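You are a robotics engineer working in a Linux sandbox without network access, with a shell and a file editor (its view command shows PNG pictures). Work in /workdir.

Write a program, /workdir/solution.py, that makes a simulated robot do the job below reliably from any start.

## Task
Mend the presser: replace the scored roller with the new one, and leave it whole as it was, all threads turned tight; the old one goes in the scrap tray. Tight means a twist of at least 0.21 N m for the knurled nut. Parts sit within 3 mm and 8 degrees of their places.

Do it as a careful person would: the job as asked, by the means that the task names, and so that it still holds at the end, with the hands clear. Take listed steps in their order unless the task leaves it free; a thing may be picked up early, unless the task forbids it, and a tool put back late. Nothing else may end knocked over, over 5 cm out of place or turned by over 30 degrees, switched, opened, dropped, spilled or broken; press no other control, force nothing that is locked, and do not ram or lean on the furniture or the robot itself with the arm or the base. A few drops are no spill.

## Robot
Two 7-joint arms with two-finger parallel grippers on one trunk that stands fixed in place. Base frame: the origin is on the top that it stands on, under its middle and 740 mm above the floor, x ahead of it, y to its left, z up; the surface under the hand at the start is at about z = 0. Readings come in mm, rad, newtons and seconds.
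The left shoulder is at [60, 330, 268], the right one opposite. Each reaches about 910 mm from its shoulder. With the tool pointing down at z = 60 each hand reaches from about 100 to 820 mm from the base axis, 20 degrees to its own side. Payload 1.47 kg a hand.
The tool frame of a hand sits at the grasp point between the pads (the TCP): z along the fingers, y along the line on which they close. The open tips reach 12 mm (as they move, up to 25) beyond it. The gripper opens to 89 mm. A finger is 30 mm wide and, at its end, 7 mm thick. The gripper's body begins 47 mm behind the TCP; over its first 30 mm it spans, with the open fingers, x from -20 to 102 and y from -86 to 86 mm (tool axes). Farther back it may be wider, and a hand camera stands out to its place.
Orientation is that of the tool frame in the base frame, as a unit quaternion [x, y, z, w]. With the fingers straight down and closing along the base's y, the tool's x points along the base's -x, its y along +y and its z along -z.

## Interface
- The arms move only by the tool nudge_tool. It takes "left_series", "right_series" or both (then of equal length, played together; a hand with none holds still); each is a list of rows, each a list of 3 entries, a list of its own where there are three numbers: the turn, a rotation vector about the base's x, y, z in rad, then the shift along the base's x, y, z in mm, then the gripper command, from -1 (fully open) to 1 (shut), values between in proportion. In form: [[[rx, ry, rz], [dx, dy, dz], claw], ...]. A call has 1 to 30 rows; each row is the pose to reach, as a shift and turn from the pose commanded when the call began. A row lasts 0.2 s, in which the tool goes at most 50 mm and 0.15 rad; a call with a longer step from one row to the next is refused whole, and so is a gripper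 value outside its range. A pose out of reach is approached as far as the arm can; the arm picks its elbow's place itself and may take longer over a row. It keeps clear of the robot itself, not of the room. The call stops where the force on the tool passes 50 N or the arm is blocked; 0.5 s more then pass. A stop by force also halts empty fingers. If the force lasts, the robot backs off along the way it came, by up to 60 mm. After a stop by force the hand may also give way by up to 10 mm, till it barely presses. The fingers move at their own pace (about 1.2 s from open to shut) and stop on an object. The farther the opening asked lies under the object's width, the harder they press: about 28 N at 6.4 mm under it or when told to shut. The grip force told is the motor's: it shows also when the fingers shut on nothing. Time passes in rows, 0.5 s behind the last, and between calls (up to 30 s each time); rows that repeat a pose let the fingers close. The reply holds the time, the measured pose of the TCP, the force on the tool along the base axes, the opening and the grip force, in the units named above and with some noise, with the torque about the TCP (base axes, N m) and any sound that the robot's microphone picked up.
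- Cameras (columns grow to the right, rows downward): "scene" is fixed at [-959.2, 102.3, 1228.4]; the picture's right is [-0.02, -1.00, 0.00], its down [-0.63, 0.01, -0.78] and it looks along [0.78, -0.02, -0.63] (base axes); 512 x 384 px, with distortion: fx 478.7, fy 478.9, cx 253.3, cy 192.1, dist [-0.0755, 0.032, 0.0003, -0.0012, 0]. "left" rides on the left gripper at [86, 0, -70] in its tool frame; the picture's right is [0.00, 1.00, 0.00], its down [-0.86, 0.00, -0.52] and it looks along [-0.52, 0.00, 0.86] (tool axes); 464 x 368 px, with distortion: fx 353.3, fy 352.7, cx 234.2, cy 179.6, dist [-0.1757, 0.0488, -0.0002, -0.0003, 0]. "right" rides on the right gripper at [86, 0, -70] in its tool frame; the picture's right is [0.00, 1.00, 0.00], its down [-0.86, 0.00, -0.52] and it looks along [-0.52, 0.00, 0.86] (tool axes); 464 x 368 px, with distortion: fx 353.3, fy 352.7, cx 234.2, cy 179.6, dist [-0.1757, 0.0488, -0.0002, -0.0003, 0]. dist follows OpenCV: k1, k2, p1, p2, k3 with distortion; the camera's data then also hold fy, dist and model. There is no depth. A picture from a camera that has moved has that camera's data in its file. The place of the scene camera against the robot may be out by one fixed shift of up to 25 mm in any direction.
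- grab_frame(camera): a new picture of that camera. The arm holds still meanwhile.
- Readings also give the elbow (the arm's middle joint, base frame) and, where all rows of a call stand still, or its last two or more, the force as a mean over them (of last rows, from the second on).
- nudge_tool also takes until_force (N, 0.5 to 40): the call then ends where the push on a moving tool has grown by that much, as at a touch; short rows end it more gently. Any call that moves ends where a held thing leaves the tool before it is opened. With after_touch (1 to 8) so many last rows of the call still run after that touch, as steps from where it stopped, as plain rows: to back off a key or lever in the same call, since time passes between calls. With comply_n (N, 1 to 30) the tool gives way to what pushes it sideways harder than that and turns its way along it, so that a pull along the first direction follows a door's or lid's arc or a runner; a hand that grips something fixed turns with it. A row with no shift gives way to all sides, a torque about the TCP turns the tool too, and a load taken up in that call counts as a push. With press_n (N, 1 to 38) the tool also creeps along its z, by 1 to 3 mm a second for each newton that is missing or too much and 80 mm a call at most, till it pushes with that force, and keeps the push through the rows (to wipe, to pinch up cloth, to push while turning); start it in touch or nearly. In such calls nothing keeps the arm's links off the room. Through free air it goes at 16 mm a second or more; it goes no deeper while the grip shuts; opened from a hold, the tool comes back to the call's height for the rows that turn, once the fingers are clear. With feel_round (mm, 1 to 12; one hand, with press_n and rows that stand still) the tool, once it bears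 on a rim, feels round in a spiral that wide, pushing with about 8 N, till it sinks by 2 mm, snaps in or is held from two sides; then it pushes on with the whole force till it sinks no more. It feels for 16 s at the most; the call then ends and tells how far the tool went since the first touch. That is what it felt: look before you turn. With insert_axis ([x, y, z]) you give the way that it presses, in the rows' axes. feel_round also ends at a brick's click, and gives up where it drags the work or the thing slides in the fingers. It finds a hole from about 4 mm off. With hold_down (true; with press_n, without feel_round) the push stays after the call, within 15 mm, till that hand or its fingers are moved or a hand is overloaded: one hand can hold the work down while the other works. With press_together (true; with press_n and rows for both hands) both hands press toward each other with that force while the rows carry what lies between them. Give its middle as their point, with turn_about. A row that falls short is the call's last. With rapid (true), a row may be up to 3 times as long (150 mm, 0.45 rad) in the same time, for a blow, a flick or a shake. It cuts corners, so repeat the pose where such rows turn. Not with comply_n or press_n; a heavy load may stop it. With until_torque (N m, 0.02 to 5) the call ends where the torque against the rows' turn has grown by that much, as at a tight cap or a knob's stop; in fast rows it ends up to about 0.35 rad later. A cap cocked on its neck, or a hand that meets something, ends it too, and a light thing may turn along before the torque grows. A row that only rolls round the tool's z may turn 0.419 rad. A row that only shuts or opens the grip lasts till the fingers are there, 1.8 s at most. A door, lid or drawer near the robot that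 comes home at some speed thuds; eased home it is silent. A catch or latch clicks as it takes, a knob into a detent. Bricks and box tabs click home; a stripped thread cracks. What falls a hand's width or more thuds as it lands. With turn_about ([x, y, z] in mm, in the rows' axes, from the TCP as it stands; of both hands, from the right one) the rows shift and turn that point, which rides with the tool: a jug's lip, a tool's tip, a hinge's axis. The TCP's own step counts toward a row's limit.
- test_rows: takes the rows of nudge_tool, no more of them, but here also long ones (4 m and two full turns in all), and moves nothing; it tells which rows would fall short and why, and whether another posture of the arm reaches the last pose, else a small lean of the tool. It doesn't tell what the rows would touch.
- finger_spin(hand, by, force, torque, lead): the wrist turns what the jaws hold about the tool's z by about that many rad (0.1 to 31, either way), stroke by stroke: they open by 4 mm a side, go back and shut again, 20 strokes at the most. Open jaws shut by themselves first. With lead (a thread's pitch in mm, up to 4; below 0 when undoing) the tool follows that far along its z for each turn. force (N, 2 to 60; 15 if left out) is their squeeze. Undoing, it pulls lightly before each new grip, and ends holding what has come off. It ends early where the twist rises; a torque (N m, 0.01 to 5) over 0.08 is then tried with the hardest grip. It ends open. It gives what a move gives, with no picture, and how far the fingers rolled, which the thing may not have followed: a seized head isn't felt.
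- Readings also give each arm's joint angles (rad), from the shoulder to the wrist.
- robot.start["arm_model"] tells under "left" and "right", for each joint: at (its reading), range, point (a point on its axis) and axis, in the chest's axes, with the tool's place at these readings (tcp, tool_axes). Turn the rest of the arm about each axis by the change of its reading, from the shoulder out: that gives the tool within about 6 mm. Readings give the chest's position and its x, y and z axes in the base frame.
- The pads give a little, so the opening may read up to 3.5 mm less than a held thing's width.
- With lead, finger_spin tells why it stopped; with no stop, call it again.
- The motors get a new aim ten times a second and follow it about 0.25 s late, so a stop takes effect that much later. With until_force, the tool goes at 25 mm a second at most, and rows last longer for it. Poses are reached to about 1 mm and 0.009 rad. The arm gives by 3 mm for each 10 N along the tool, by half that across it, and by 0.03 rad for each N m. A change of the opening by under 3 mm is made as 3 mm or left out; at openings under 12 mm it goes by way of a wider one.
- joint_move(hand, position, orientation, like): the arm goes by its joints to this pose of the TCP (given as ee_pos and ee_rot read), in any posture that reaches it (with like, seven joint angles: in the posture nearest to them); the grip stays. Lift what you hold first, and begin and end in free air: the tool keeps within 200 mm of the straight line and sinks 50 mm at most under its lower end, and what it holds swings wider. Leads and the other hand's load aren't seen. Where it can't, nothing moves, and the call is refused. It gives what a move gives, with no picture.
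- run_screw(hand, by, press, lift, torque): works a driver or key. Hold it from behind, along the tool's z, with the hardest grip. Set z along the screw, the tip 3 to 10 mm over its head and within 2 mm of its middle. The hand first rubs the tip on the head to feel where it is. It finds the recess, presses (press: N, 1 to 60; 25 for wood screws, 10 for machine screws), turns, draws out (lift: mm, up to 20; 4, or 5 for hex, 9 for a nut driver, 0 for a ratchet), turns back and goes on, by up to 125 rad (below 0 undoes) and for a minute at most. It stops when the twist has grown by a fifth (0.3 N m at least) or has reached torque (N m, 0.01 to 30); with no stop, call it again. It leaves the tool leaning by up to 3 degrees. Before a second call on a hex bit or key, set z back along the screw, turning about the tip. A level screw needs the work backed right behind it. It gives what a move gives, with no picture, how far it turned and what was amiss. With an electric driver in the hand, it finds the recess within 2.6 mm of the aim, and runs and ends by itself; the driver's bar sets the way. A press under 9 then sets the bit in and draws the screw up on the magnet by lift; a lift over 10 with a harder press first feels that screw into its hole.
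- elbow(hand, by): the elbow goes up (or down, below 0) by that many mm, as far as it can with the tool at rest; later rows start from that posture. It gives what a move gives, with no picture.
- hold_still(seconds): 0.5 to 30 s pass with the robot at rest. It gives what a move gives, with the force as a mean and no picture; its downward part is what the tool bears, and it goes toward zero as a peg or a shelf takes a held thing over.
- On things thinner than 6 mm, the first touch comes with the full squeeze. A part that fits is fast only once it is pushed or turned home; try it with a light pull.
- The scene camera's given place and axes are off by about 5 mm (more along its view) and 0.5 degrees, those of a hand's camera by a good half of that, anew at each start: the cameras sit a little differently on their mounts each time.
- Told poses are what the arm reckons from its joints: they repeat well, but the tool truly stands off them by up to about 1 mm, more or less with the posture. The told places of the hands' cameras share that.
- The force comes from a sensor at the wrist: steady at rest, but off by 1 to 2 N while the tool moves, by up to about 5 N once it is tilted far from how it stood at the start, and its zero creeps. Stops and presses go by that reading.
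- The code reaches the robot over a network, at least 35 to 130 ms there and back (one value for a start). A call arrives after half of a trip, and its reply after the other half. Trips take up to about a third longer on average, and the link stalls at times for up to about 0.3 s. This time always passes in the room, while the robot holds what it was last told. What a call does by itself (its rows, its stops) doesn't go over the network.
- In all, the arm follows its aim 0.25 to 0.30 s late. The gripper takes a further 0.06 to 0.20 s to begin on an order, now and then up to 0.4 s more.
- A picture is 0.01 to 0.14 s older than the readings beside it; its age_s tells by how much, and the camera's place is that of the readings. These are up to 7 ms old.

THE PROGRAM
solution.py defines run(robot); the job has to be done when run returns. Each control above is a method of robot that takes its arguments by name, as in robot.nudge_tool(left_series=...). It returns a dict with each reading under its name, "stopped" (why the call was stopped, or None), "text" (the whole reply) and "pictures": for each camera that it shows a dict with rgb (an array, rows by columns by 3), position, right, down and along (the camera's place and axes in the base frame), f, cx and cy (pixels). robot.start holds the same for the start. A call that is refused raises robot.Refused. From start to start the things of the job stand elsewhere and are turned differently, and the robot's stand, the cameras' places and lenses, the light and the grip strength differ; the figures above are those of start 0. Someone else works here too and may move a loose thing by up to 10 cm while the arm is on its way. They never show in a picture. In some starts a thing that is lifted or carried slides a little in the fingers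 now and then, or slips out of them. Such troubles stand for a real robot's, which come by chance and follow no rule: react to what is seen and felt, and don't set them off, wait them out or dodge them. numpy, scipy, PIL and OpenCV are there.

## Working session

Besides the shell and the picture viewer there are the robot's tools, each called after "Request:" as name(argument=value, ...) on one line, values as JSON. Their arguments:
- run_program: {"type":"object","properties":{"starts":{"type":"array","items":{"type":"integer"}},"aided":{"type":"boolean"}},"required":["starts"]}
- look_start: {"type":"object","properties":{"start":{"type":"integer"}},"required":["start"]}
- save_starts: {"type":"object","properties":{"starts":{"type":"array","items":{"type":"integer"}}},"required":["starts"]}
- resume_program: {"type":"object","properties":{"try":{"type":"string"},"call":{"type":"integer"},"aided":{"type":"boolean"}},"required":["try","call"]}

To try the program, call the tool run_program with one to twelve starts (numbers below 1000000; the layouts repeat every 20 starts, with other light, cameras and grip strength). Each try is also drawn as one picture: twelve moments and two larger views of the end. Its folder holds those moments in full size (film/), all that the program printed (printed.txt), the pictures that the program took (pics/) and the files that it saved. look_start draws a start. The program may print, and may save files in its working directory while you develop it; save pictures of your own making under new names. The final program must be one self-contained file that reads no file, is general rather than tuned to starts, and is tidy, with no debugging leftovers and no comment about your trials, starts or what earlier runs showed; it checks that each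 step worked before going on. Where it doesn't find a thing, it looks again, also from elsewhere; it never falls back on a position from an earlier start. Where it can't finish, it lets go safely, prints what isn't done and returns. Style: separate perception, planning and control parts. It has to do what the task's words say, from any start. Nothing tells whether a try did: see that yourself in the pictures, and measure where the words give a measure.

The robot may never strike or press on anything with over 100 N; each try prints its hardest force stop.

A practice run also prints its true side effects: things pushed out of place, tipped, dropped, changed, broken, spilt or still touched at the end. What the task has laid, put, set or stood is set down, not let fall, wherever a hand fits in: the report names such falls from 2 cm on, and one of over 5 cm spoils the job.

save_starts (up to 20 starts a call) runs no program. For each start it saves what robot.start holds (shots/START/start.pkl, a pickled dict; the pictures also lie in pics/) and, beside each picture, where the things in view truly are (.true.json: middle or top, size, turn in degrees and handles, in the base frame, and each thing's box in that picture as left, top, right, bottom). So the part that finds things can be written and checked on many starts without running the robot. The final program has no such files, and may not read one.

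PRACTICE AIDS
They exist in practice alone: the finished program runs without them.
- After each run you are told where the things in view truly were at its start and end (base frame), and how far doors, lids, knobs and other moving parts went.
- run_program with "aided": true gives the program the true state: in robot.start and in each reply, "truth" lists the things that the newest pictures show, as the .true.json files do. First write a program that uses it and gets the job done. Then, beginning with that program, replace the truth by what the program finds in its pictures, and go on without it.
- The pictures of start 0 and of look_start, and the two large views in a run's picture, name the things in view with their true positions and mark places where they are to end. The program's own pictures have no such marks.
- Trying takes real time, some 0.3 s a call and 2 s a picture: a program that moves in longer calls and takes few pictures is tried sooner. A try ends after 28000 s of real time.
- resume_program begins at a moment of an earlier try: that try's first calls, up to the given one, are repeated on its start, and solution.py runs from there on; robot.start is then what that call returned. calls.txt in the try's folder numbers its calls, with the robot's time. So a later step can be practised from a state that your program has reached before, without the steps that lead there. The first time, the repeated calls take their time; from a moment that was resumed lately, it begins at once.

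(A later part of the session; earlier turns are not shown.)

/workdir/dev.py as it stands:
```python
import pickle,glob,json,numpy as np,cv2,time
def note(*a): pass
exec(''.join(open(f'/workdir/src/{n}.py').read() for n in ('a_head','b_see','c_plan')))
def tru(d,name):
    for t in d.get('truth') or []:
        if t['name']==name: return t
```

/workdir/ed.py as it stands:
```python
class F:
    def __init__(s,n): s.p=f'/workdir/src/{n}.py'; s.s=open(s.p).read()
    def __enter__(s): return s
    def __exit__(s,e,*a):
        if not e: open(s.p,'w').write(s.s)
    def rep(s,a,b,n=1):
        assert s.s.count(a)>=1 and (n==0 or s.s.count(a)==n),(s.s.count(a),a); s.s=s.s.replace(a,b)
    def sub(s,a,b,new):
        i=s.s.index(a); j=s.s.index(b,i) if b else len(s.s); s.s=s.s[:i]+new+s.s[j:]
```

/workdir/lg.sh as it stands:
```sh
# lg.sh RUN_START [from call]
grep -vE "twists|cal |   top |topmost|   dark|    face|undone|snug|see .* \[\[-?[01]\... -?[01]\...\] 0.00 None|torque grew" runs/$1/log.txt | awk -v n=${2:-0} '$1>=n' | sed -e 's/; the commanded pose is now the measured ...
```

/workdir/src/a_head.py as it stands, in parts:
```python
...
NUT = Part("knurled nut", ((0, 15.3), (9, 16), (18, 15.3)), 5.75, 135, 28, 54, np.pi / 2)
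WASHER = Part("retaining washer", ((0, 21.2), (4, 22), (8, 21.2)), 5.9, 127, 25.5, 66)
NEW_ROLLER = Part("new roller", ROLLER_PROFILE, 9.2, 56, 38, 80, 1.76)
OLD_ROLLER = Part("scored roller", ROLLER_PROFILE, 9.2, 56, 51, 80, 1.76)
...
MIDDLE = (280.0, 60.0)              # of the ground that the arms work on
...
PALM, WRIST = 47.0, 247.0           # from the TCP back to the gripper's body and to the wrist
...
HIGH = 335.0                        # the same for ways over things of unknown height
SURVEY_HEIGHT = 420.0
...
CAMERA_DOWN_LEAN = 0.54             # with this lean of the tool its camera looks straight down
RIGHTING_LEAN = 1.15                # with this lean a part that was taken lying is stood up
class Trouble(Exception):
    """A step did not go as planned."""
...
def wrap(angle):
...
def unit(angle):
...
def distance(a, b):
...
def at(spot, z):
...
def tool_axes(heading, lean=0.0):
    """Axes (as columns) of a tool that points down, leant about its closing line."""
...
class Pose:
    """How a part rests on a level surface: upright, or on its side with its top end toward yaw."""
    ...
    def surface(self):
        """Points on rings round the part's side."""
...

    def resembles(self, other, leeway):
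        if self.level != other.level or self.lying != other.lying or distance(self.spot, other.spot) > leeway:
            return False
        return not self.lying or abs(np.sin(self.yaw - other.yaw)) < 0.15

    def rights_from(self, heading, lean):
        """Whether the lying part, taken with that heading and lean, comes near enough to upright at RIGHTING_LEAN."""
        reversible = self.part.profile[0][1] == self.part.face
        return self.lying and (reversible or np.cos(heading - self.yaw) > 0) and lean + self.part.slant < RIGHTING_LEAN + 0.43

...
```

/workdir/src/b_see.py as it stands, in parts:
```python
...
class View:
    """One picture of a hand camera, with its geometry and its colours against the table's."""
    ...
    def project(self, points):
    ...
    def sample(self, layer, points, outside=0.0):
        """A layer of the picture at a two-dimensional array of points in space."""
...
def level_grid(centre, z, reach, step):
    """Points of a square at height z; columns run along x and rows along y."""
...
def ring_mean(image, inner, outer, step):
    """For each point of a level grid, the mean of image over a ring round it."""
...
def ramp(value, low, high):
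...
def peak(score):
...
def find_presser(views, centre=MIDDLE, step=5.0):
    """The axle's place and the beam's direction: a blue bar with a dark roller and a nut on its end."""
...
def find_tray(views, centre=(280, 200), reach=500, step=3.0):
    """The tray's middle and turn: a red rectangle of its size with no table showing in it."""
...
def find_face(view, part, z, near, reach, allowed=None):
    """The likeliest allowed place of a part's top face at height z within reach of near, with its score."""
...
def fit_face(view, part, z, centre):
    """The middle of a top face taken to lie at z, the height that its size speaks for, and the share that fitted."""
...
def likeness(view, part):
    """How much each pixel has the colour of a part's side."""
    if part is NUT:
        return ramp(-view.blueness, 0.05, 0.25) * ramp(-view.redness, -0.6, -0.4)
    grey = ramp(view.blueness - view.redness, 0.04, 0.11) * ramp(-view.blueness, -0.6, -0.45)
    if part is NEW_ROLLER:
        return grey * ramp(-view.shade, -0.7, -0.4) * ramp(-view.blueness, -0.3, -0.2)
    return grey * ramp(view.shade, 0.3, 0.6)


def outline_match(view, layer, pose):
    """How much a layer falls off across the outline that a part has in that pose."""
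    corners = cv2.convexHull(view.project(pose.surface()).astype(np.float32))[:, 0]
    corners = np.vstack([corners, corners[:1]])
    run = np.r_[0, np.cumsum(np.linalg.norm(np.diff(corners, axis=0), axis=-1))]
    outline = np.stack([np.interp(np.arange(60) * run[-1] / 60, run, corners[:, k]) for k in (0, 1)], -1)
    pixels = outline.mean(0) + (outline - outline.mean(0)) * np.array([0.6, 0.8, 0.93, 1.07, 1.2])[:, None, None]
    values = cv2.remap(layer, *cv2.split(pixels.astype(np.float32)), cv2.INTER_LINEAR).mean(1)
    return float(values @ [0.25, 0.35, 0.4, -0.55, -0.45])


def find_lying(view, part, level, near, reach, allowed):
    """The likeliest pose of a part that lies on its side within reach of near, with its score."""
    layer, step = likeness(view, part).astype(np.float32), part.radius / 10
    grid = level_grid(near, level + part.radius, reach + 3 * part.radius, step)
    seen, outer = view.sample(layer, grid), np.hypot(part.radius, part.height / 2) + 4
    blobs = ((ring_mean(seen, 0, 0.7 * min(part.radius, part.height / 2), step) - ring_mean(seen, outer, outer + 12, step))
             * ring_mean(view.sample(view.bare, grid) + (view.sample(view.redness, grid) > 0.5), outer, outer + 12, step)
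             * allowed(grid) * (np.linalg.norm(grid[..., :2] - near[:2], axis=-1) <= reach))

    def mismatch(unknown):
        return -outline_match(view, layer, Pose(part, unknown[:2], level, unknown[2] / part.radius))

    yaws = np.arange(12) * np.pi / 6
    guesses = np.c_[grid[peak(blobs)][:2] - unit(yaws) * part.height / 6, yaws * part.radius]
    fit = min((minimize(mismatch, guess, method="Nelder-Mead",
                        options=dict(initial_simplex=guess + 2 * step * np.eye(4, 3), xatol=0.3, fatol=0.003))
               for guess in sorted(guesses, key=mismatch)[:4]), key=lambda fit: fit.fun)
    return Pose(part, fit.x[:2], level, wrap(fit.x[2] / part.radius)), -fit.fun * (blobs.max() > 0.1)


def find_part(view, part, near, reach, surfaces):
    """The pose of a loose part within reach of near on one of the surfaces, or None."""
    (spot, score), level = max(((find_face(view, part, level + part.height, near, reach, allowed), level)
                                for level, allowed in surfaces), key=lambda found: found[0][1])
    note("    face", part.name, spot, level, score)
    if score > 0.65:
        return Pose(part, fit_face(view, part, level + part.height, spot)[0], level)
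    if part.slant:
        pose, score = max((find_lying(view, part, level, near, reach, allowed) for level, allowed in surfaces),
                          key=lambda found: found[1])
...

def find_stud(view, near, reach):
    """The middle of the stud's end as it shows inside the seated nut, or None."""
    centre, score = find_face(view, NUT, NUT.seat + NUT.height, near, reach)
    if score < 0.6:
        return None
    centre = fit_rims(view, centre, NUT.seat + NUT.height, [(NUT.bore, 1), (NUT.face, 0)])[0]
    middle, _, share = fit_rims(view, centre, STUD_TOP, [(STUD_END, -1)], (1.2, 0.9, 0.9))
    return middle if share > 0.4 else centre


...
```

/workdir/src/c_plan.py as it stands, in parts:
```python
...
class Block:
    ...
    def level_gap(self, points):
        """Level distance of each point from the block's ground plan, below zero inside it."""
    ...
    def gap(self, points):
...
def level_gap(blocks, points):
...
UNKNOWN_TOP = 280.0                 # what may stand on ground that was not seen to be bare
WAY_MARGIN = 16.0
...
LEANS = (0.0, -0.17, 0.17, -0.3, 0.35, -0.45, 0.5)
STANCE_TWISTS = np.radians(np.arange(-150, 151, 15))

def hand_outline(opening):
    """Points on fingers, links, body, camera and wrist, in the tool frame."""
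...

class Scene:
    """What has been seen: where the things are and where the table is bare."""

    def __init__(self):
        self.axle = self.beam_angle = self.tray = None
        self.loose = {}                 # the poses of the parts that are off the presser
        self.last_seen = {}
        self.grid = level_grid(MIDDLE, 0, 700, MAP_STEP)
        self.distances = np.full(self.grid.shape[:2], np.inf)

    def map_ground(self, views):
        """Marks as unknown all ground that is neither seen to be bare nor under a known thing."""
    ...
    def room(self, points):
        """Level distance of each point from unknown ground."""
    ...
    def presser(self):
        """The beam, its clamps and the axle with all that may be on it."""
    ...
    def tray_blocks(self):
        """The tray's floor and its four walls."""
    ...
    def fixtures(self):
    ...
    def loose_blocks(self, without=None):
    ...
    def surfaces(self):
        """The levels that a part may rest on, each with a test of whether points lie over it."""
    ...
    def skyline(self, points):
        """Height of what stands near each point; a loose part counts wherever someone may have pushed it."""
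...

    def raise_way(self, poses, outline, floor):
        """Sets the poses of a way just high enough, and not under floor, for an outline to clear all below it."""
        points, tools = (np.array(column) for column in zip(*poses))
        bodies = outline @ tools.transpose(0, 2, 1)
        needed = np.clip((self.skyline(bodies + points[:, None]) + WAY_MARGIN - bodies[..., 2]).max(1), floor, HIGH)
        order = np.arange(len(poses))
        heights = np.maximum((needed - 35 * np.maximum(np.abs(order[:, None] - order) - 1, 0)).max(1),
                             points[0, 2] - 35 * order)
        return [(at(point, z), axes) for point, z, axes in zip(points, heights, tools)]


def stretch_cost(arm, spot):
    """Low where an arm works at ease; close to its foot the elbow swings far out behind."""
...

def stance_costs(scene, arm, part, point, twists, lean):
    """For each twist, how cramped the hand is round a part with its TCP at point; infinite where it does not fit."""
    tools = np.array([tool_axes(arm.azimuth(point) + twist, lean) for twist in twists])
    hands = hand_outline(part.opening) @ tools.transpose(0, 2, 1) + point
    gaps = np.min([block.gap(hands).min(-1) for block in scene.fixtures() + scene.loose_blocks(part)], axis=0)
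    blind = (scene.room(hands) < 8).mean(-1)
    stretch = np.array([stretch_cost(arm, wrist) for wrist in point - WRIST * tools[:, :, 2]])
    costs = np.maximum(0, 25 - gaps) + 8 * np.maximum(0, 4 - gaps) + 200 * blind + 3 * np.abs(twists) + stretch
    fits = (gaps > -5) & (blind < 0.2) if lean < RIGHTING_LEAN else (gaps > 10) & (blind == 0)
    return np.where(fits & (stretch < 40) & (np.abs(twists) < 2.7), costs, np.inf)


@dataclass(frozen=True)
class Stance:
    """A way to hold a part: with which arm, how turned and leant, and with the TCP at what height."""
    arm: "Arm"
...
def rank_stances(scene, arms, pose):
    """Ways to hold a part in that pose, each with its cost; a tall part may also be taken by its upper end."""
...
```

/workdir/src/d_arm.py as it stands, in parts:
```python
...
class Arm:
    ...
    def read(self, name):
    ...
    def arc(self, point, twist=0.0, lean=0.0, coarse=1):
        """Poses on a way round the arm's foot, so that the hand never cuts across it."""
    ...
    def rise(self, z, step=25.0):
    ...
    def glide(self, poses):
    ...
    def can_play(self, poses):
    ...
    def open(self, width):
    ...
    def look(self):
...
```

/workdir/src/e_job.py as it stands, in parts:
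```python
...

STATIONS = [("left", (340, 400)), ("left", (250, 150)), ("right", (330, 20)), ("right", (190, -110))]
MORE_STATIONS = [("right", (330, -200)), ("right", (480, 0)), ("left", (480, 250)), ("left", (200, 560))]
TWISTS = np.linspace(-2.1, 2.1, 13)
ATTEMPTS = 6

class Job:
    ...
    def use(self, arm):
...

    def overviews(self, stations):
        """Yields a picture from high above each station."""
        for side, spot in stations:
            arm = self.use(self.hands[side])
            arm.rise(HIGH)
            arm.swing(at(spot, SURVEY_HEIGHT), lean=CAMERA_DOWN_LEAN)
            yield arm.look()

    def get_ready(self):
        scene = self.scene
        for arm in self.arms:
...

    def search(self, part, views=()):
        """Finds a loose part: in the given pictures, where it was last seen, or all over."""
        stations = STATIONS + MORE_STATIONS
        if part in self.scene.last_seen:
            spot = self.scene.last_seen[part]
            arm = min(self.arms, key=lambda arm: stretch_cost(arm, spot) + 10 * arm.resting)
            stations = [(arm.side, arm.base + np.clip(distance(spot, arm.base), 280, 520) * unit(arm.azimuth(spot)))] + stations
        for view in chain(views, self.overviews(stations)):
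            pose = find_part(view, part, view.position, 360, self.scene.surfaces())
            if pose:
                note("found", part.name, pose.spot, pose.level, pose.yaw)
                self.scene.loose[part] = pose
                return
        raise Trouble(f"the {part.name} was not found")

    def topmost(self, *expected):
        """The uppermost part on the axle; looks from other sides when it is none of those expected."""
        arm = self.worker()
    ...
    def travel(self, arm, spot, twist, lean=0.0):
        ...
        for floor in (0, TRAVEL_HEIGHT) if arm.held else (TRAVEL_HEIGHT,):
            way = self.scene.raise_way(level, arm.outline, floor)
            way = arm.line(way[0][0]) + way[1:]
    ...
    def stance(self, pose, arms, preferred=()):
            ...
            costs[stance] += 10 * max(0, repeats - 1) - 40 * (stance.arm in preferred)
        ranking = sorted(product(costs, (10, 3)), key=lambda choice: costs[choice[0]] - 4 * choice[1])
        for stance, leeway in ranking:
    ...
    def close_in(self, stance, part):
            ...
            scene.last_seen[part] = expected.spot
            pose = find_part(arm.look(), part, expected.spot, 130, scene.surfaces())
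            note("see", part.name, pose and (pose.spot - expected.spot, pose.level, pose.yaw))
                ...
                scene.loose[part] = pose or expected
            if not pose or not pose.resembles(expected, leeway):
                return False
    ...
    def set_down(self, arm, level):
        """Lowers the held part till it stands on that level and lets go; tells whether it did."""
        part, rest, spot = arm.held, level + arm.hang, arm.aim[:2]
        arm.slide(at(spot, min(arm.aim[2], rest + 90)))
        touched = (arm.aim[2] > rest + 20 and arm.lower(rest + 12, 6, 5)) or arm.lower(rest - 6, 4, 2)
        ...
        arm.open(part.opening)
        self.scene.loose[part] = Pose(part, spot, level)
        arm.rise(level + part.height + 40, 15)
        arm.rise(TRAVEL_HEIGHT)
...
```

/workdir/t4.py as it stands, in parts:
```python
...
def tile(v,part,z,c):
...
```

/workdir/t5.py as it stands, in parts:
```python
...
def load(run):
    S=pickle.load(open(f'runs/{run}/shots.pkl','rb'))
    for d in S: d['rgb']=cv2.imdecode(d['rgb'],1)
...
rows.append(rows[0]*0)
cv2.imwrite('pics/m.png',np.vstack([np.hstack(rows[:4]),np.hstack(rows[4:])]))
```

Request:
run_program(starts=[60,62,73,66], aided=true)

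```text
start 60: the program ran to its end; ended at 251 s after 187 calls; force stops 0; side effects: br roller is still touched; picture: runs/022_start60/film.png
truly, at the start (base frame, mm): roller middle [239.0, -132.0, 35.0], turned 88.0 degrees; retaining washer middle [259.0, 81.0, 131.0], turned -135.0 degrees; knurled nut middle [259.0, 81.0, 144.0], turned -135.0 degrees; scored roller middle [259.0, 81.0, 91.0], turned -135.0 degrees; scrap top [363.0, 221.0, 4.0], turned -151.0 degrees; scrap tray middle [363.0, 221.0, 20.0], turned -151.0 degrees
truly, at the end (base frame, mm): roller middle [257.0, 423.0, 41.0], turned 77.0 degrees; retaining washer middle [259.0, 81.0, 131.0], turned -135.0 degrees; knurled nut middle [259.0, 81.0, 144.0], turned -135.0 degrees; scored roller middle [259.0, 81.0, 91.0], turned -135.0 degrees; scrap top [363.0, 221.0, 4.0], turned -151.0 degrees; scrap tray middle [363.0, 221.0, 20.0], turned -151.0 degrees
Traceback (most recent call last):
  File "solution.py", line 1534, in run
    try: real_run(Spy(robot))
         ~~~~~~~~^^^^^^^^^^^^
  File "solution.py", line 1475, in run
    if not job.attempt(lambda: got.append(job.fetch(PART, job.workers))): print('round', k, 'FAILED'); break
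           ~~~~~~~~~~~^^^^^^^^^^^^^^^^^^^^^^^^^^^^^^^^^^^^^^^^^^^^^^^^^^
  File "solution.py", line 985, in attempt
    step()
    ~~~~^^
  File "solution.py", line 1475, in <lambda>
    if not job.attempt(lambda: got.append(job.fetch(PART, job.workers))): print('round', k, 'FAILED'); break
                                          ~~~~~~~~~^^^^^^^^^^^^^^^^^^^
  File "solution.py", line 1178, in fetch
    self.park(arm, takers[0])
    ~~~~~~~~~^^^^^^^^^^^^^^^^
  File "solution.py", line 1217, in park
    for lean in [RIGHTING_LEAN] * arm.load_rights + [arm.lean]:
                ~~~~~~~~~~~~~~~~^~~~~~~~~~~~~~~~~
TypeError: can't multiply sequence by non-int of type 'numpy.bool'

start 62: the program ran to its end; ended at 384 s after 352 calls; force stops 0; side effects: none; picture: runs/022_start62/film.png
truly, at the start (base frame, mm): roller middle [147.0, -152.0, 35.0], turned 127.0 degrees; retaining washer middle [188.0, 10.0, 131.0], turned -135.0 degrees; knurled nut middle [188.0, 10.0, 144.0], turned -135.0 degrees; scored roller middle [188.0, 10.0, 91.0], turned -135.0 degrees; scrap top [214.0, 188.0, 4.0], turned -149.0 degrees; leaflet middle [555.0, 41.0, 133.0], turned -146.0 degrees; scrap tray middle [214.0, 188.0, 20.0], turned -149.0 degrees
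truly, at the end (base frame, mm): roller middle [409.0, 86.0, 26.0], turned -90.0 degrees; retaining washer middle [188.0, 10.0, 131.0], turned -135.0 degrees; knurled nut middle [188.0, 10.0, 144.0], turned -135.0 degrees; scored roller middle [188.0, 10.0, 91.0], turned -135.0 degrees; scrap top [214.0, 188.0, 4.0], turned -149.0 degrees
Trouble: the new roller slipped from the hand.
Trouble: the new roller slipped from the hand.
Trouble: the left arm stopped: out of reach.
Trouble: the left arm stopped: out of reach.
Trouble: no hand gets to where the new roller is needed.
Trouble: no hand gets to where the new roller is needed.
Trouble: no hand gets to where the new roller is needed.
Trouble: no hand gets to where the new roller is needed.
Trouble: no hand gets to where the new roller is needed.
Trouble: no hand gets to where the new roller is needed.
round 2 FAILED

start 73: the program ran to its end; ended at 570 s after 401 calls; force stops 0; side effects: br roller is still touched; picture: runs/022_start73/film.png
truly, at the start (base frame, mm): roller middle [151.0, 34.0, 35.0], turned -78.0 degrees; retaining washer middle [330.0, 151.0, 131.0], turned -135.0 degrees; knurled nut middle [330.0, 151.0, 144.0], turned -135.0 degrees; scored roller middle [330.0, 151.0, 91.0], turned -135.0 degrees; scrap top [433.0, 312.0, 4.0], turned -102.0 degrees; scrap tray middle [433.0, 312.0, 20.0], turned -102.0 degrees
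truly, at the end (base frame, mm): roller middle [214.0, 9.0, 41.0], turned 60.0 degrees; retaining washer middle [330.0, 151.0, 131.0], turned -135.0 degrees; knurled nut middle [330.0, 151.0, 144.0], turned -135.0 degrees; scored roller middle [330.0, 151.0, 91.0], turned -135.0 degrees; scrap top [433.0, 312.0, 4.0], turned -102.0 degrees; scrap tray middle [433.0, 312.0, 20.0], turned -102.0 degrees; spindle grease tin middle [193.0, -504.0, 33.0], turned -121.0 degrees
Trouble: the new roller could not be picked up.
Trouble: the new roller could not be picked up.
Trouble: the new roller could not be picked up.
Traceback (most recent call last):
  File "solution.py", line 1534, in run
    try: real_run(Spy(robot))
         ~~~~~~~~^^^^^^^^^^^^
  File "solution.py", line 1475, in run
    if not job.attempt(lambda: got.append(job.fetch(PART, job.workers))): print('round', k, 'FAILED'); break
           ~~~~~~~~~~~^^^^^^^^^^^^^^^^^^^^^^^^^^^^^^^^^^^^^^^^^^^^^^^^^^
  File "solution.py", line 985, in attempt
    step()
    ~~~~^^
  File "solution.py", line 1475, in <lambda>
    if not job.attempt(lambda: got.append(job.fetch(PART, job.workers))): print('round', k, 'FAILED'); break
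                                          ~~~~~~~~~^^^^^^^^^^^^^^^^^^^
  File "solution.py", line 1178, in fetch
    self.park(arm, takers[0])
    ~~~~~~~~~^^^^^^^^^^^^^^^^
  File "solution.py", line 1217, in park
    for lean in [RIGHTING_LEAN] * arm.load_rights + [arm.lean]:
                ~~~~~~~~~~~~~~~~^~~~~~~~~~~~~~~~~
TypeError: can't multiply sequence by non-int of type 'numpy.bool'

start 66: the program ran to its end; ended at 203 s after 153 calls; force stops 0; side effects: none; picture: runs/022_start66/film.png
truly, at the start (base frame, mm): roller middle [103.0, -132.0, 35.0], turned -146.0 degrees; retaining washer middle [188.0, 10.0, 131.0], turned -135.0 degrees; knurled nut middle [188.0, 10.0, 144.0], turned -135.0 degrees; scored roller middle [188.0, 10.0, 91.0], turned -135.0 degrees; scrap top [323.0, 117.0, 4.0], turned -166.0 degrees; leaflet middle [574.0, 40.0, 133.0], turned -135.0 degrees; scrap tray middle [323.0, 117.0, 20.0], turned -166.0 degrees
truly, at the end (base frame, mm): roller middle [158.0, 192.0, 26.0], turned 128.0 degrees; retaining washer middle [188.0, 10.0, 131.0], turned -135.0 degrees; knurled nut middle [188.0, 10.0, 144.0], turned -135.0 degrees; scored roller middle [188.0, 10.0, 91.0], turned -135.0 degrees; scrap top [323.0, 117.0, 4.0], turned -166.0 degrees
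Trouble: the right arm stopped: out of reach.
Trouble: the right arm stopped: out of reach.
Trouble: the right arm stopped: out of reach.
Trouble: the right arm stopped: out of reach.
Trouble: the right arm stopped: out of reach.
Trouble: the right arm stopped: out of reach.
round 1 FAILED
```

```bash
cd /workdir && for s in 62 66; do sh lg.sh 022_start$s 90 200 | grep -v "in hand" | head -42; echo; done; sh lg.sh 022_start73 90 150 | head -40
```

```text
93 106s STEP round 0
102 115s stance new roller left -0.26 0.00 38.00 -24.00 [149.21 -147.15] 10
108 127s see new roller [[-1.60 -5.12] 0.00 None]
124 146s LAY [409.70 236.99] 1.10 1.00 48.39
125 146s way new roller [146.81 -152.60 54.00] [409.70 236.99] [86 118 153 160 195 230 265 300 335 335 335 335 335 335 335 335 335 335 300 265 230 195 160]
126 148s   ! width 56.80 -> 10.90 new roller [206.10 -122.10 177.80]
126 148s   > left stopped in row 5 (left hand): the held thing left the tool [] [206.10 -122.10 177.80] 10.90 
126 148s TROUBLE the new roller slipped from the hand
130 156s STEP round 1
134 160s     now roller [111.00 -152.00 35.00] tilt 0 was [147.00 -152.00 35.00]
134 160s found new roller [111.94 -151.89] 0.00 None
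146 160s stance new roller left 1.57 0.00 38.00 -18.19 [111.94 -151.89] 10
163 191s   ! width 57.50 -> 52.00 new roller [112.30 -152.50 55.40]
163 191s   > left stopped in row 2 (left hand): the held thing left the tool [] [112.30 -152.50 55.40] 52.00 
163 191s TROUBLE the new roller slipped from the hand
171 205s found new roller [113.34 -152.93] 0.00 None
183 205s stance new roller left 1.57 0.00 38.00 -18.17 [113.34 -152.93] 10
185 212s   > left None [left hand out of reach, approached as far as the arm can: row 6 (row 6: the arm would meet the other arm; short by 7.0 mm and 0.035 rad)] [113.00 -152.20 252.00] 80.20 
185 212s TROUBLE the left arm stopped: out of reach
206 217s stance new roller left -1.57 0.17 39.70 -16.13 [113.34 -152.93] 10
208 224s   > left None [left hand out of reach, approached as far as the arm can: row 14 (row 14: the arm would meet the other arm; short by 0.0 mm and 0.122 rad)] [113.30 -152.60 235.00] 80.20 
213 228s   > left None [left hand out of reach, approached as far as the arm can: row 1 (row 1: the arm would meet the other arm; short by 5.0 mm and 0.0 rad)] [113.30 -152.60 234.90] 80.20 
213 228s TROUBLE the left arm stopped: out of reach
278 233s stance new roller left 0.26 0.35 41.50 -2.26 [113.07 -153.26] 10
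296 266s park new roller [388.24 -230.41] 0.00 0.35 34.29
297 266s way new roller [112.93 -153.14 57.50] [388.24 -230.41] [80 80 80 111 146 181 216 221 221 221 216]
300 274s   > left None [the left forearm leant on something, up to 5 N] [387.90 -231.20 53.70] 56.80 
301 277s   > left stopped in row 9 (left hand): the force on the tool changed by as much as was asked; the commanded pose now lies on the row's line, as far along as the tool got [the left forearm lea
301 277s down new roller True -0.10
308 290s stance new roller right -0.79 0.00 38.00 -32.60 [388.08 -230.57] 10
313 296s     now roller [388.00 -230.00 35.00] tilt 0 was [112.00 -153.00 35.00]
313 296s     now leaflet [559.00 31.00 133.00] tilt 0 was [555.00 41.00 133.00]
326 315s LAY [404.56 202.97] 0.14 1.00 65.29
327 315s way new roller [387.68 -230.48 54.00] [404.56 202.97] [86 119 152 185 217 250 283 318 335 335 335 335 335 335 335 335 335 335 335 335 335 326 299 284]
332 335s STEP round 2
338 347s     now roller [409.00 86.00 26.00] tilt 101 was [388.00 -230.00 35.00]
338 347s     lying [419.57 86.85] 0.00 -2.97 0.75
338 347s found new roller [419.57 86.85] 0.00 -2.97
338 347s TROUBLE no hand gets to where the new roller is needed
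340 354s TROUBLE no hand gets to where the new roller is needed
342 360s TROUBLE no hand gets to where the new roller is needed
344 365s TROUBLE no hand gets to where the new roller is needed

93 101s STEP round 0
106 110s stance new roller left 0.26 0.00 38.00 -26.68 [110.90 -130.64] 10
112 121s see new roller [[-7.17 -2.12] 0.00 None]
125 140s LAY [137.39 167.79] -1.41 1.25 -145.56
126 140s way new roller [103.60 -132.90 54.00] [137.39 167.79] [79 109 144 172 207 234 234 234 234 233 230 225 190 155 120 85]
130 150s STEP round 1
134 165s   > right None [right hand out of reach, approached as far as the arm can: row 30 (row 30: the arm would meet the other arm; short by 30.0 mm and 0.052 rad)] [163.10 152.90 421.10] 88.70 
134 165s TROUBLE the right arm stopped: out of reach
137 171s   > right None [right hand out of reach, approached as far as the arm can: row 1 (row 1: the arm would meet the other arm; short by 30.0 mm and 0.07 rad)] [163.50 152.60 421.00] 88.70 
137 171s TROUBLE the right arm stopped: out of reach
140 177s   > right None [right hand out of reach, approached as far as the arm can: row 1 (row 1: the arm would meet the other arm; short by 30.0 mm and 0.07 rad)] [163.50 152.60 421.00] 88.70 
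140 177s TROUBLE the right arm stopped: out of reach
143 182s   > right None [right hand out of reach, approached as far as the arm can: row 1 (row 1: the arm would meet the other arm; short by 30.0 mm and 0.07 rad)] [163.50 152.60 421.00] 88.70 
143 182s TROUBLE the right arm stopped: out of reach
146 188s   > right None [right hand out of reach, approached as far as the arm can: row 1 (row 1: the arm would meet the other arm; short by 30.0 mm and 0.07 rad)] [163.50 152.60 421.00] 88.70 
146 188s TROUBLE the right arm stopped: out of reach
149 194s   > right None [right hand out of reach, approached as far as the arm can: row 1 (row 1: the arm would meet the other arm; short by 30.0 mm and 0.07 rad)] [163.60 152.60 421.00] 88.70 
149 194s TROUBLE the right arm stopped: out of reach
152 200s   > right None [right hand out of reach, approached as far as the arm can: row 1 (row 1: the arm would meet the other arm; short by 29.0 mm and 0.07 rad)] [163.60 152.60 421.00] 88.70 

93 103s STEP round 0
97 111s stance new roller right -0.79 0.00 38.00 -37.58 [152.45 35.43] 10
102 120s see new roller [[-1.65 -2.27] 0.00 None]
117 138s LAY [203.18 16.26] 1.26 1.25 140.01
118 138s way new roller [151.50 33.60 54.00] [203.18 16.26] [78 80 81 82 102 104 104 104 82 82 81 80 78 76 74 72 70 67 64]
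122 147s STEP round 1
126 153s     now roller [213.00 9.00 26.00] tilt 101 was [151.00 34.00 35.00]
126 153s     lying [224.62 7.94] 0.00 3.03 0.69
126 153s found new roller [224.62 7.94] 0.00 3.03
127 153s stance new roller right 1.91 -0.30 31.00 -62.08 [224.62 7.94] 10
132 165s     lying [206.98 14.06] 0.00 -0.59 0.62
132 165s see new roller [[-17.64 6.11] 0.00 -0.59]
136 171s   > right None [right hand out of reach, approached as far as the arm can: row 9 (row 9: joint 5, 6 at its end (1 is at the shoulder); short 
138 178s stance new roller left 0.54 -0.30 31.00 -77.72 [206.98 14.06] 10
143 188s     lying [206.55 12.07] 0.00 2.28 0.71
143 188s see new roller [[-0.43 -1.99] 0.00 2.28]
149 197s stance new roller right 1.11 -0.30 31.00 -76.07 [206.55 12.07] 10
154 207s     lying [206.54 12.03] 0.00 -0.56 0.67
154 207s see new roller [[-0.01 -0.04] 0.00 -0.56]
160 217s stance new roller left 0.58 -0.30 31.00 -77.61 [206.54 12.03] 10
165 227s     lying [208.12 12.84] 0.00 2.89 0.70
165 227s see new roller [[1.58 0.81] 0.00 2.89]
171 236s stance new roller right -1.42 0.00 28.00 -35.62 [208.12 12.84] 10
176 243s     lying [202.41 14.61] 0.00 -0.56 1.00
176 243s see new roller [[-5.71 1.78] 0.00 -0.56]
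178 244s stance new roller right -1.74 -0.45 32.50 -74.58 [202.41 14.61] 10
183 254s     lying [197.88 17.59] 0.00 -0.55 0.85
183 254s see new roller [[-4.53 2.98] 0.00 -0.55]
187 258s     lying [197.64 17.80] 0.00 -0.54 0.86
187 258s see new roller [[-0.24 0.21] 0.00 -0.54]
191 262s     lying [186.80 27.60] 0.00 2.36 0.69
191 262s see new roller [[-10.84 9.80] 0.00 2.36]
193 266s TROUBLE the new roller could not be picked up
196 271s stance new roller right 1.13 -0.30 31.00 -75.90 [186.80 27.60] 10
201 282s     lying [207.43 12.12] 0.00 -0.57 0.63
201 282s see new roller [[20.64 -15.48] 0.00 -0.57]
207 291s stance new roller left 0.57 -0.30 31.00 -67.61 [207.43 12.12] 10
212 302s     lying [209.11 12.79] 0.00 2.89 0.70
212 302s see new roller [[1.68 0.67] 0.00 2.89]
218 310s stance new roller right -1.42 0.00 28.00 -25.62 [209.11 12.79] 10
```

```bash
cd /workdir && cat > t6.py <<'E'
import sys
exec(open('dev.py').read())
def load(run):
    S=pickle.load(open(f'runs/{run}/shots.pkl','rb'))
    for d in S: d['rgb']=cv2.imdecode(d['rgb'],1)
    return S
PARTS={'roller':NEW_ROLLER,'knurled nut':NUT,'scored roller':OLD_ROLLER}
T=[]; name=sys.argv[1]; part=PARTS[name]
for a in sys.argv[2:]:
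    run,lo,hi=a.split(':')
    for d in load(run):
        t=tru(d,name)
        if int(lo)<=d['n']<=int(hi) and t and 60<t['tilt']<130:
            v=View(d,d['mount'],d['tint'])
            pose,sc=find_lying(v,part,0,np.array(t['centre'][:2],float)+[10,-8],130,lambda g:True)
            im=d['rgb'][...,::-1].copy(); lk=cv2.cvtColor((likeness(v,part)*255).astype(np.uint8),cv2.COLOR_GRAY2BGR)
            h=cv2.convexHull(v.project(pose.surface()).astype(np.float32))[:,0]
            for i in (im,lk): cv2.polylines(i,[np.rint(h*8).astype(int)],True,(0,0,255),1,cv2.LINE_AA,3)
            o=cv2.resize(np.vstack([im,lk]),None,fx=.55,fy=.55,interpolation=cv2.INTER_AREA); cv2.putText(o,f"{d['n']} {sc:.2f} y{pose.yaw:.2f}",(3,14),0,.5,(0,255,255),1); T.append(o)
T=T[:21]
while len(T)%7: T.append(T[0]*0)
cv2.imwrite('pics/m.png',np.vstack([np.hstack(T[i:i+7]) for i in range(0,len(T),7)]))
E
python t6.py roller 022_start73:120:215 022_start62:330:340 022_start60:0:999
```

```text
(no output)
```

View /workdir/pics/m.png

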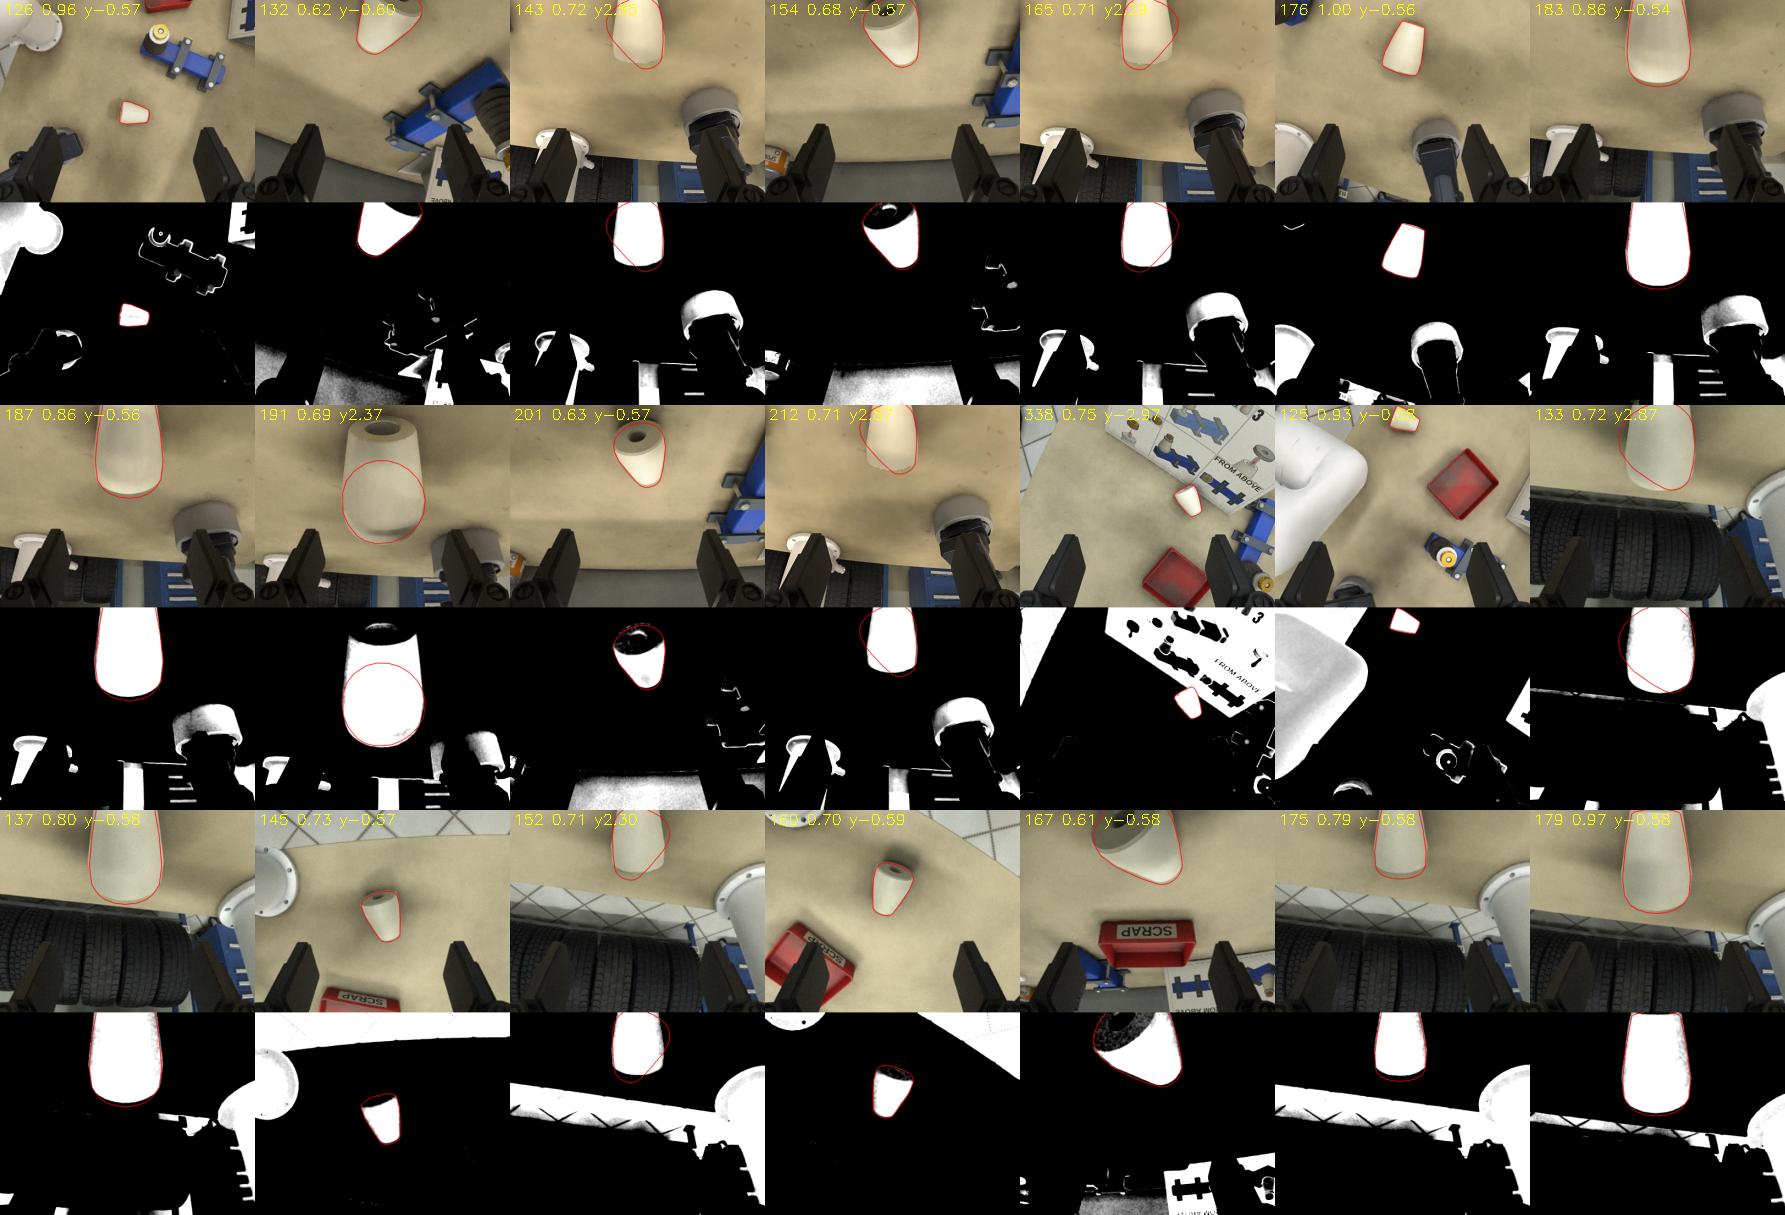

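```bash
cd /workdir && python - <<'E'
from ed import F
with F('b_see') as f:
    f.sub('def outline_match(','def find_stud(','''def outline_match(view, layer, pose):
    """How much a layer falls off across the outline of a part in that pose, and the share of it that is in view."""
    corners = cv2.convexHull(view.project(pose.surface()).astype(np.float32))[:, 0]
    corners = np.vstack([corners, corners[:1]])
    run = np.r_[0, np.cumsum(np.linalg.norm(np.diff(corners, axis=0), axis=-1))]
    outline = np.stack([np.interp(np.arange(60) * run[-1] / 60, run, corners[:, k]) for k in (0, 1)], -1)
    pixels = outline.mean(0) + (outline - outline.mean(0)) * np.array([0.6, 0.8, 0.93, 1.07, 1.2])[:, None, None]
    values = cv2.remap(layer, *cv2.split(pixels.astype(np.float32)), cv2.INTER_LINEAR).mean(1)
    return float(values @ [0.25, 0.35, 0.4, -0.55, -0.45]), ((outline > 0) & (outline < layer.shape[::-1])).all(-1).mean()


def find_lying(view, part, level, near, reach, allowed):
    """The likeliest pose of a part that lies on its side within reach of near, with its score."""
    layer, step = likeness(view, part), part.radius / 10
    grid = level_grid(near, level + part.radius, reach + 3 * part.radius, step)
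    seen, outer = view.sample(layer, grid), np.hypot(part.radius, part.height / 2) + 4
    blobs = ((ring_mean(seen, 0, 0.7 * min(part.radius, part.height / 2), step) - ring_mean(seen, outer, outer + 12, step))
             * ring_mean(view.sample(view.bare, grid) + (view.sample(view.redness, grid) > 0.5), outer, outer + 12, step)
             * allowed(grid) * (np.linalg.norm(grid[..., :2] - near[:2], axis=-1) <= reach))
    if blobs.max() < 0.1:
        return None, 0.0

    def pose(unknown):
        yaw = unknown[2] / part.radius
        return Pose(part, unknown[:2] - unit(yaw) * part.height / 6, level, wrap(yaw))

    guesses = [np.r_[grid[peak(blobs)][:2], part.radius * k * np.pi / 4] for k in range(8)]
    fit = min((minimize(lambda unknown: -outline_match(view, layer, pose(unknown))[0], guess, method="Nelder-Mead",
                        options=dict(initial_simplex=guess + step * np.eye(4, 3) * [2, 2, 4], xatol=0.3, fatol=0.003))
               for guess in guesses), key=lambda fit: fit.fun)
    return pose(fit.x), -fit.fun


def find_upright(view, part, near, reach, surfaces):
    """The pose of a part that stands within reach of near on one of the surfaces, or None."""
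    (spot, score), level = max(((find_face(view, part, level + part.height, near, reach, allowed), level)
                                for level, allowed in surfaces), key=lambda found: found[0][1])
    note("    face", part.name, spot, level, score)
    return Pose(part, fit_face(view, part, level + part.height, spot)[0], level) if score > 0.65 else None


def find_loose(view, part, surfaces):
    """The likeliest pose of a part in a picture from high above, with a score of 1 where there is no doubt."""
    pose = find_upright(view, part, view.position, 400, surfaces)
    if pose or not part.slant:
        return pose, float(pose is not None)
    return max((find_lying(view, part, level, view.position, 400, allowed) for level, allowed in surfaces),
               key=lambda found: found[1])


def find_again(view, pose, surfaces):
    """Where a part is now that was seen in that pose, or None; a lying one is only confirmed."""
    if not pose.lying:
        return find_upright(view, pose.part, pose.spot, 130, surfaces)
    match, share = outline_match(view, likeness(view, pose.part), pose)
    note("    confirm", match, share)
    return pose if match >= 0.35 * share else None


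''')
    f.rep('''        return ramp(-view.blueness, 0.05, 0.25) * ramp(-view.redness, -0.6, -0.4)
    grey = ramp(view.blueness - view.redness, 0.04, 0.11) * ramp(-view.blueness, -0.6, -0.45)
    if part is NEW_ROLLER:
        return grey * ramp(-view.shade, -0.7, -0.4) * ramp(-view.blueness, -0.3, -0.2)
    return grey * ramp(view.shade, 0.3, 0.6)
''','''        layer = ramp(-view.blueness, 0.05, 0.25) * ramp(-view.redness, -0.6, -0.4)
    elif part is NEW_ROLLER:
        layer = ramp(view.blueness - view.redness, 0.04, 0.11) * ramp(-view.blueness, -0.3, -0.2) * ramp(-view.shade, -0.7, -0.4)
    else:
        layer = ramp(view.blueness - view.redness, 0.04, 0.11) * ramp(-view.blueness, -0.6, -0.45) * ramp(view.shade, 0.3, 0.6)
    return layer.astype(np.float32)
''')
with F('a_head') as f:
    f.sub('    def resembles(','    def rights_from(','')
    f.rep("return self.lying and (reversible or np.cos(heading - self.yaw) > 0) and lean + self.part.slant < RIGHTING_LEAN + 0.43",
          "return bool(self.lying and (reversible or np.cos(heading - self.yaw) > 0)\n                    and lean + self.part.slant < RIGHTING_LEAN + 0.43)")
with F('c_plan') as f:
    f.rep('''class Scene:
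''','''def limb_points(arm, points, tools, outline):
    """For poses of the TCP, points on a hand of that outline and on the forearm behind it."""
    wrists = points - WRIST * tools[:, :, 2]
    back = np.arctan2(*(arm.base - wrists[:, :2]).T[::-1])
    forearm = [wrists + np.c_[along * unit(back) + side * unit(back + np.pi / 2), np.full(len(back), 0.45 * max(0, along - 80) - 50)]
               for along in range(50, 220, 40) for side in (-90, -30, 30, 90)]
    return outline @ tools.transpose(0, 2, 1) + points[:, None], np.stack(forearm, 1)


class Scene:
''')
    f.sub('    def raise_way(','        order = np.arange','''    def raise_way(self, arm, poses, floor):
        """Sets the poses of a way just high enough, and not under floor, for arm and load to clear all below them."""
        points, tools = (np.array(column) for column in zip(*poses))
        limbs = np.hstack(limb_points(arm, points, tools, arm.outline))
        needed = np.clip(points[:, 2] + (self.skyline(limbs) + WAY_MARGIN - limbs[..., 2]).max(1), floor, HIGH)
''')
    f.sub('def stance_costs(','@dataclass(frozen=True)\nclass Stance','''def stance_costs(scene, arm, part, point, twists, lean):
    """For each twist, how cramped the arm is round a part with its TCP at point; infinite where it does not fit."""
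    tools = np.array([tool_axes(arm.azimuth(point) + twist, lean) for twist in twists])
    hands, forearms = limb_points(arm, np.tile(point, (len(tools), 1)), tools, hand_outline(part.opening))
    gaps = np.min([block.gap(hands).min(-1) for block in scene.fixtures() + scene.loose_blocks(part)], axis=0)
    shoulder = np.linalg.norm(hands[..., :2] - arm.base * [1, -1], axis=-1).min(-1)
    blind_hand, blind_arm = (((scene.room(limb) < 8) & (limb[..., 2] < UNKNOWN_TOP)).mean(-1) for limb in (hands, forearms))
    stretch = np.array([stretch_cost(arm, wrist) for wrist in point - WRIST * tools[:, :, 2]])
    costs = (np.maximum(0, 25 - gaps) + 8 * np.maximum(0, 4 - gaps) + 0.5 * np.maximum(0, 160 - shoulder)
             + 200 * (blind_hand + blind_arm) + 3 * np.abs(twists) + stretch)
    fits = (gaps > -5) & (blind_hand < 0.2) if lean < RIGHTING_LEAN else (gaps > 10) & (blind_hand + blind_arm == 0)
    return np.where(fits & (blind_arm < 0.2) & (stretch < 40) & (np.abs(twists) < 2.7), costs, np.inf)


''')
with F('e_job') as f:
    f.rep("self.scene.raise_way(level, arm.outline, floor)","self.scene.raise_way(arm, level, floor)")
    f.sub('STATIONS = [','TWISTS =','''STATIONS = [("left", (340, 400)), ("left", (250, 150)), ("right", (330, 20)), ("right", (190, -110))]
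MORE_STATIONS = [("right", (330, -200)), ("right", (480, 0)), ("left", (480, 250)), ("left", (200, 560))]
NOOKS = [(20, 170), (-10, -150)]    # beside the trunk, where no station looks
''')
    f.sub('    def overviews(','    def get_ready(','''    def overview(self, arm, place, spot):
        """A picture of a spot from high above place, or None if the arm does not get there."""
        away = np.subtract(place, spot)
        twist = wrap(np.arctan2(away[1], away[0]) - arm.azimuth(place)) if away.any() else 0.0
        tilt = np.arctan(np.linalg.norm(away) / (SURVEY_HEIGHT + 100))
        if abs(twist) > np.pi / 2:
            twist, tilt = wrap(twist + np.pi), -tilt
        self.use(arm).rise(HIGH)
        way = arm.arc(at(place, SURVEY_HEIGHT), twist, CAMERA_DOWN_LEAN - tilt)
        if not arm.can_play(way):
            return None
        arm.glide(way)
        return arm.look()

    def overviews(self, stations):
        return filter(None, (self.overview(self.hands[side], spot, spot) for side, spot in stations))

    def look_down_at(self, spot):
        """A picture of a spot from as near above it as a hand gets, or None."""
        for place in np.linspace(spot, MIDDLE, 4):
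            for arm in sorted(self.arms, key=lambda arm: stretch_cost(arm, place) + 10 * arm.resting):
                if place[0] > 100 and stretch_cost(arm, place) < 20 and (view := self.overview(arm, place, spot)):
                    return view
        return None

''')
    f.sub('    def search(','    def topmost(','''    def search(self, part, views=()):
        """Finds a loose part: in the given pictures, where it was last seen, or all over."""
        scene = self.scene
        last = [scene.last_seen[part]] if part in scene.last_seen else []
        for view in filter(None, chain(views, map(self.look_down_at, last), self.overviews(STATIONS),
                                       map(self.look_down_at, NOOKS), self.overviews(MORE_STATIONS))):
            pose, score = find_loose(view, part, scene.surfaces())
            note("search", part.name, score, pose and (pose.spot, pose.level, pose.yaw))
            if score > 0.45 and pose.lying and distance(pose.spot, view.position) > 130:
                pose, score = find_loose(self.look_down_at(pose.spot) or view, part, scene.surfaces())
                note("closer", part.name, score, pose and (pose.spot, pose.level, pose.yaw))
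            if score > 0.62:
                scene.loose[part] = pose
                return
        raise Trouble(f"the {part.name} was not found")

''')
    f.rep("pose = find_part(arm.look(), part, expected.spot, 130, scene.surfaces())","pose = find_again(arm.look(), expected, scene.surfaces())")
    f.rep("if not pose or not pose.resembles(expected, leeway):","if not pose or pose.level != expected.level or distance(pose.spot, expected.spot) > leeway:")
    f.rep("product(costs, (10, 3)), key=lambda choice: costs[choice[0]] - 4 * choice[1])","product(costs, (16, 3)), key=lambda choice: costs[choice[0]] - 2 * choice[1])")
    f.rep('''        self.scene.loose[part] = Pose(part, spot, level)
''','''        self.scene.last_seen[part] = spot
        if not lies:
            self.scene.loose[part] = Pose(part, spot, level)
''')
    f.rep('''        part, rest, spot = arm.held, level + arm.hang, arm.aim[:2]
''','''        part, rest, spot, lies = arm.held, level + arm.hang, arm.aim[:2], arm.load_lies and arm.lean < 1
''')
E
cat > t7.py <<'E'
import sys
exec(open('dev.py').read())
class A:
    def __init__(s,b,side): s.base=np.array(b,float); s.side=side
    def azimuth(s,p): return np.arctan2(p[1]-s.base[1],p[0]-s.base[0])
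ARMS=[A((60,330),'left'),A((60,-330),'right')]
def scene_of(run):
    S=pickle.load(open(f'runs/{run}/shots.pkl','rb'))[:4]; V=[]
    for d in S: d['rgb']=cv2.imdecode(d['rgb'],1); V.append(View(d,d['mount'],d['tint']))
    sc=Scene(); sc.axle,sc.beam_angle=find_presser(V); sc.tray=find_tray(V)
    for v in V:
        p=find_upright(v,NEW_ROLLER,v.position,400,sc.surfaces())
        if p: sc.loose[NEW_ROLLER]=p; break
    sc.map_ground(V); return sc
def draw(sc):
    G=level_grid((250,50),0,500,2.5); im=np.full(G.shape[:2]+(3,),255,np.uint8); im[sc.room(G)<=0]=(170,170,170); im[level_gap(sc.fixtures()+sc.loose_blocks(),G)<0]=(200,120,60)
    return np.ascontiguousarray(im[::-1]), lambda p:(int((p[0]+250)/2.5),int((550-p[1])/2.5))
if __name__=='__main__':
    T=[]; rng=np.random.default_rng(0)
    for run in sys.argv[1:]:
        sc=scene_of(run); row=[]
        for kind in ('washer','lying'):
            im,P=draw(sc); keep=sc.loose; sc.loose={}; ok=[]
            for spot in level_grid(sc.axle,0,300,40).reshape(-1,3)[:,:2]:
                part=WASHER if kind=='washer' else NEW_ROLLER
                if not any(al(spot) for _,al in sc.surfaces()[:1]) or level_gap(sc.fixtures()[:4]+sc.presser()[:1]+sc.tray_blocks(),spot)<part.radius or sc.room(spot)<part.radius-5: continue
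                c=rank_stances(sc,ARMS,Pose(part,spot,0,rng.uniform(-3,3) if kind=='lying' else None)); ok.append(bool(c))
                cv2.circle(im,P(spot),3,(0,0,255) if not c else (0,170,0) if min(c.values())<(0 if kind=='lying' else 40) else (0,190,230),-1)
            sc.loose=keep; cv2.putText(im,f'{run} {kind} {np.mean(ok):.2f}',(5,15),0,.5,(0,0,0),1); row.append(im)
        T.append(np.vstack(row))
    cv2.imwrite('pics/m.png',np.hstack(T))
E
time python t7.py 022_start62 022_start66 022_start60 019_start52
```

```text
real	1m53.196s
user	1m49.791s
sys	0m2.366s
```

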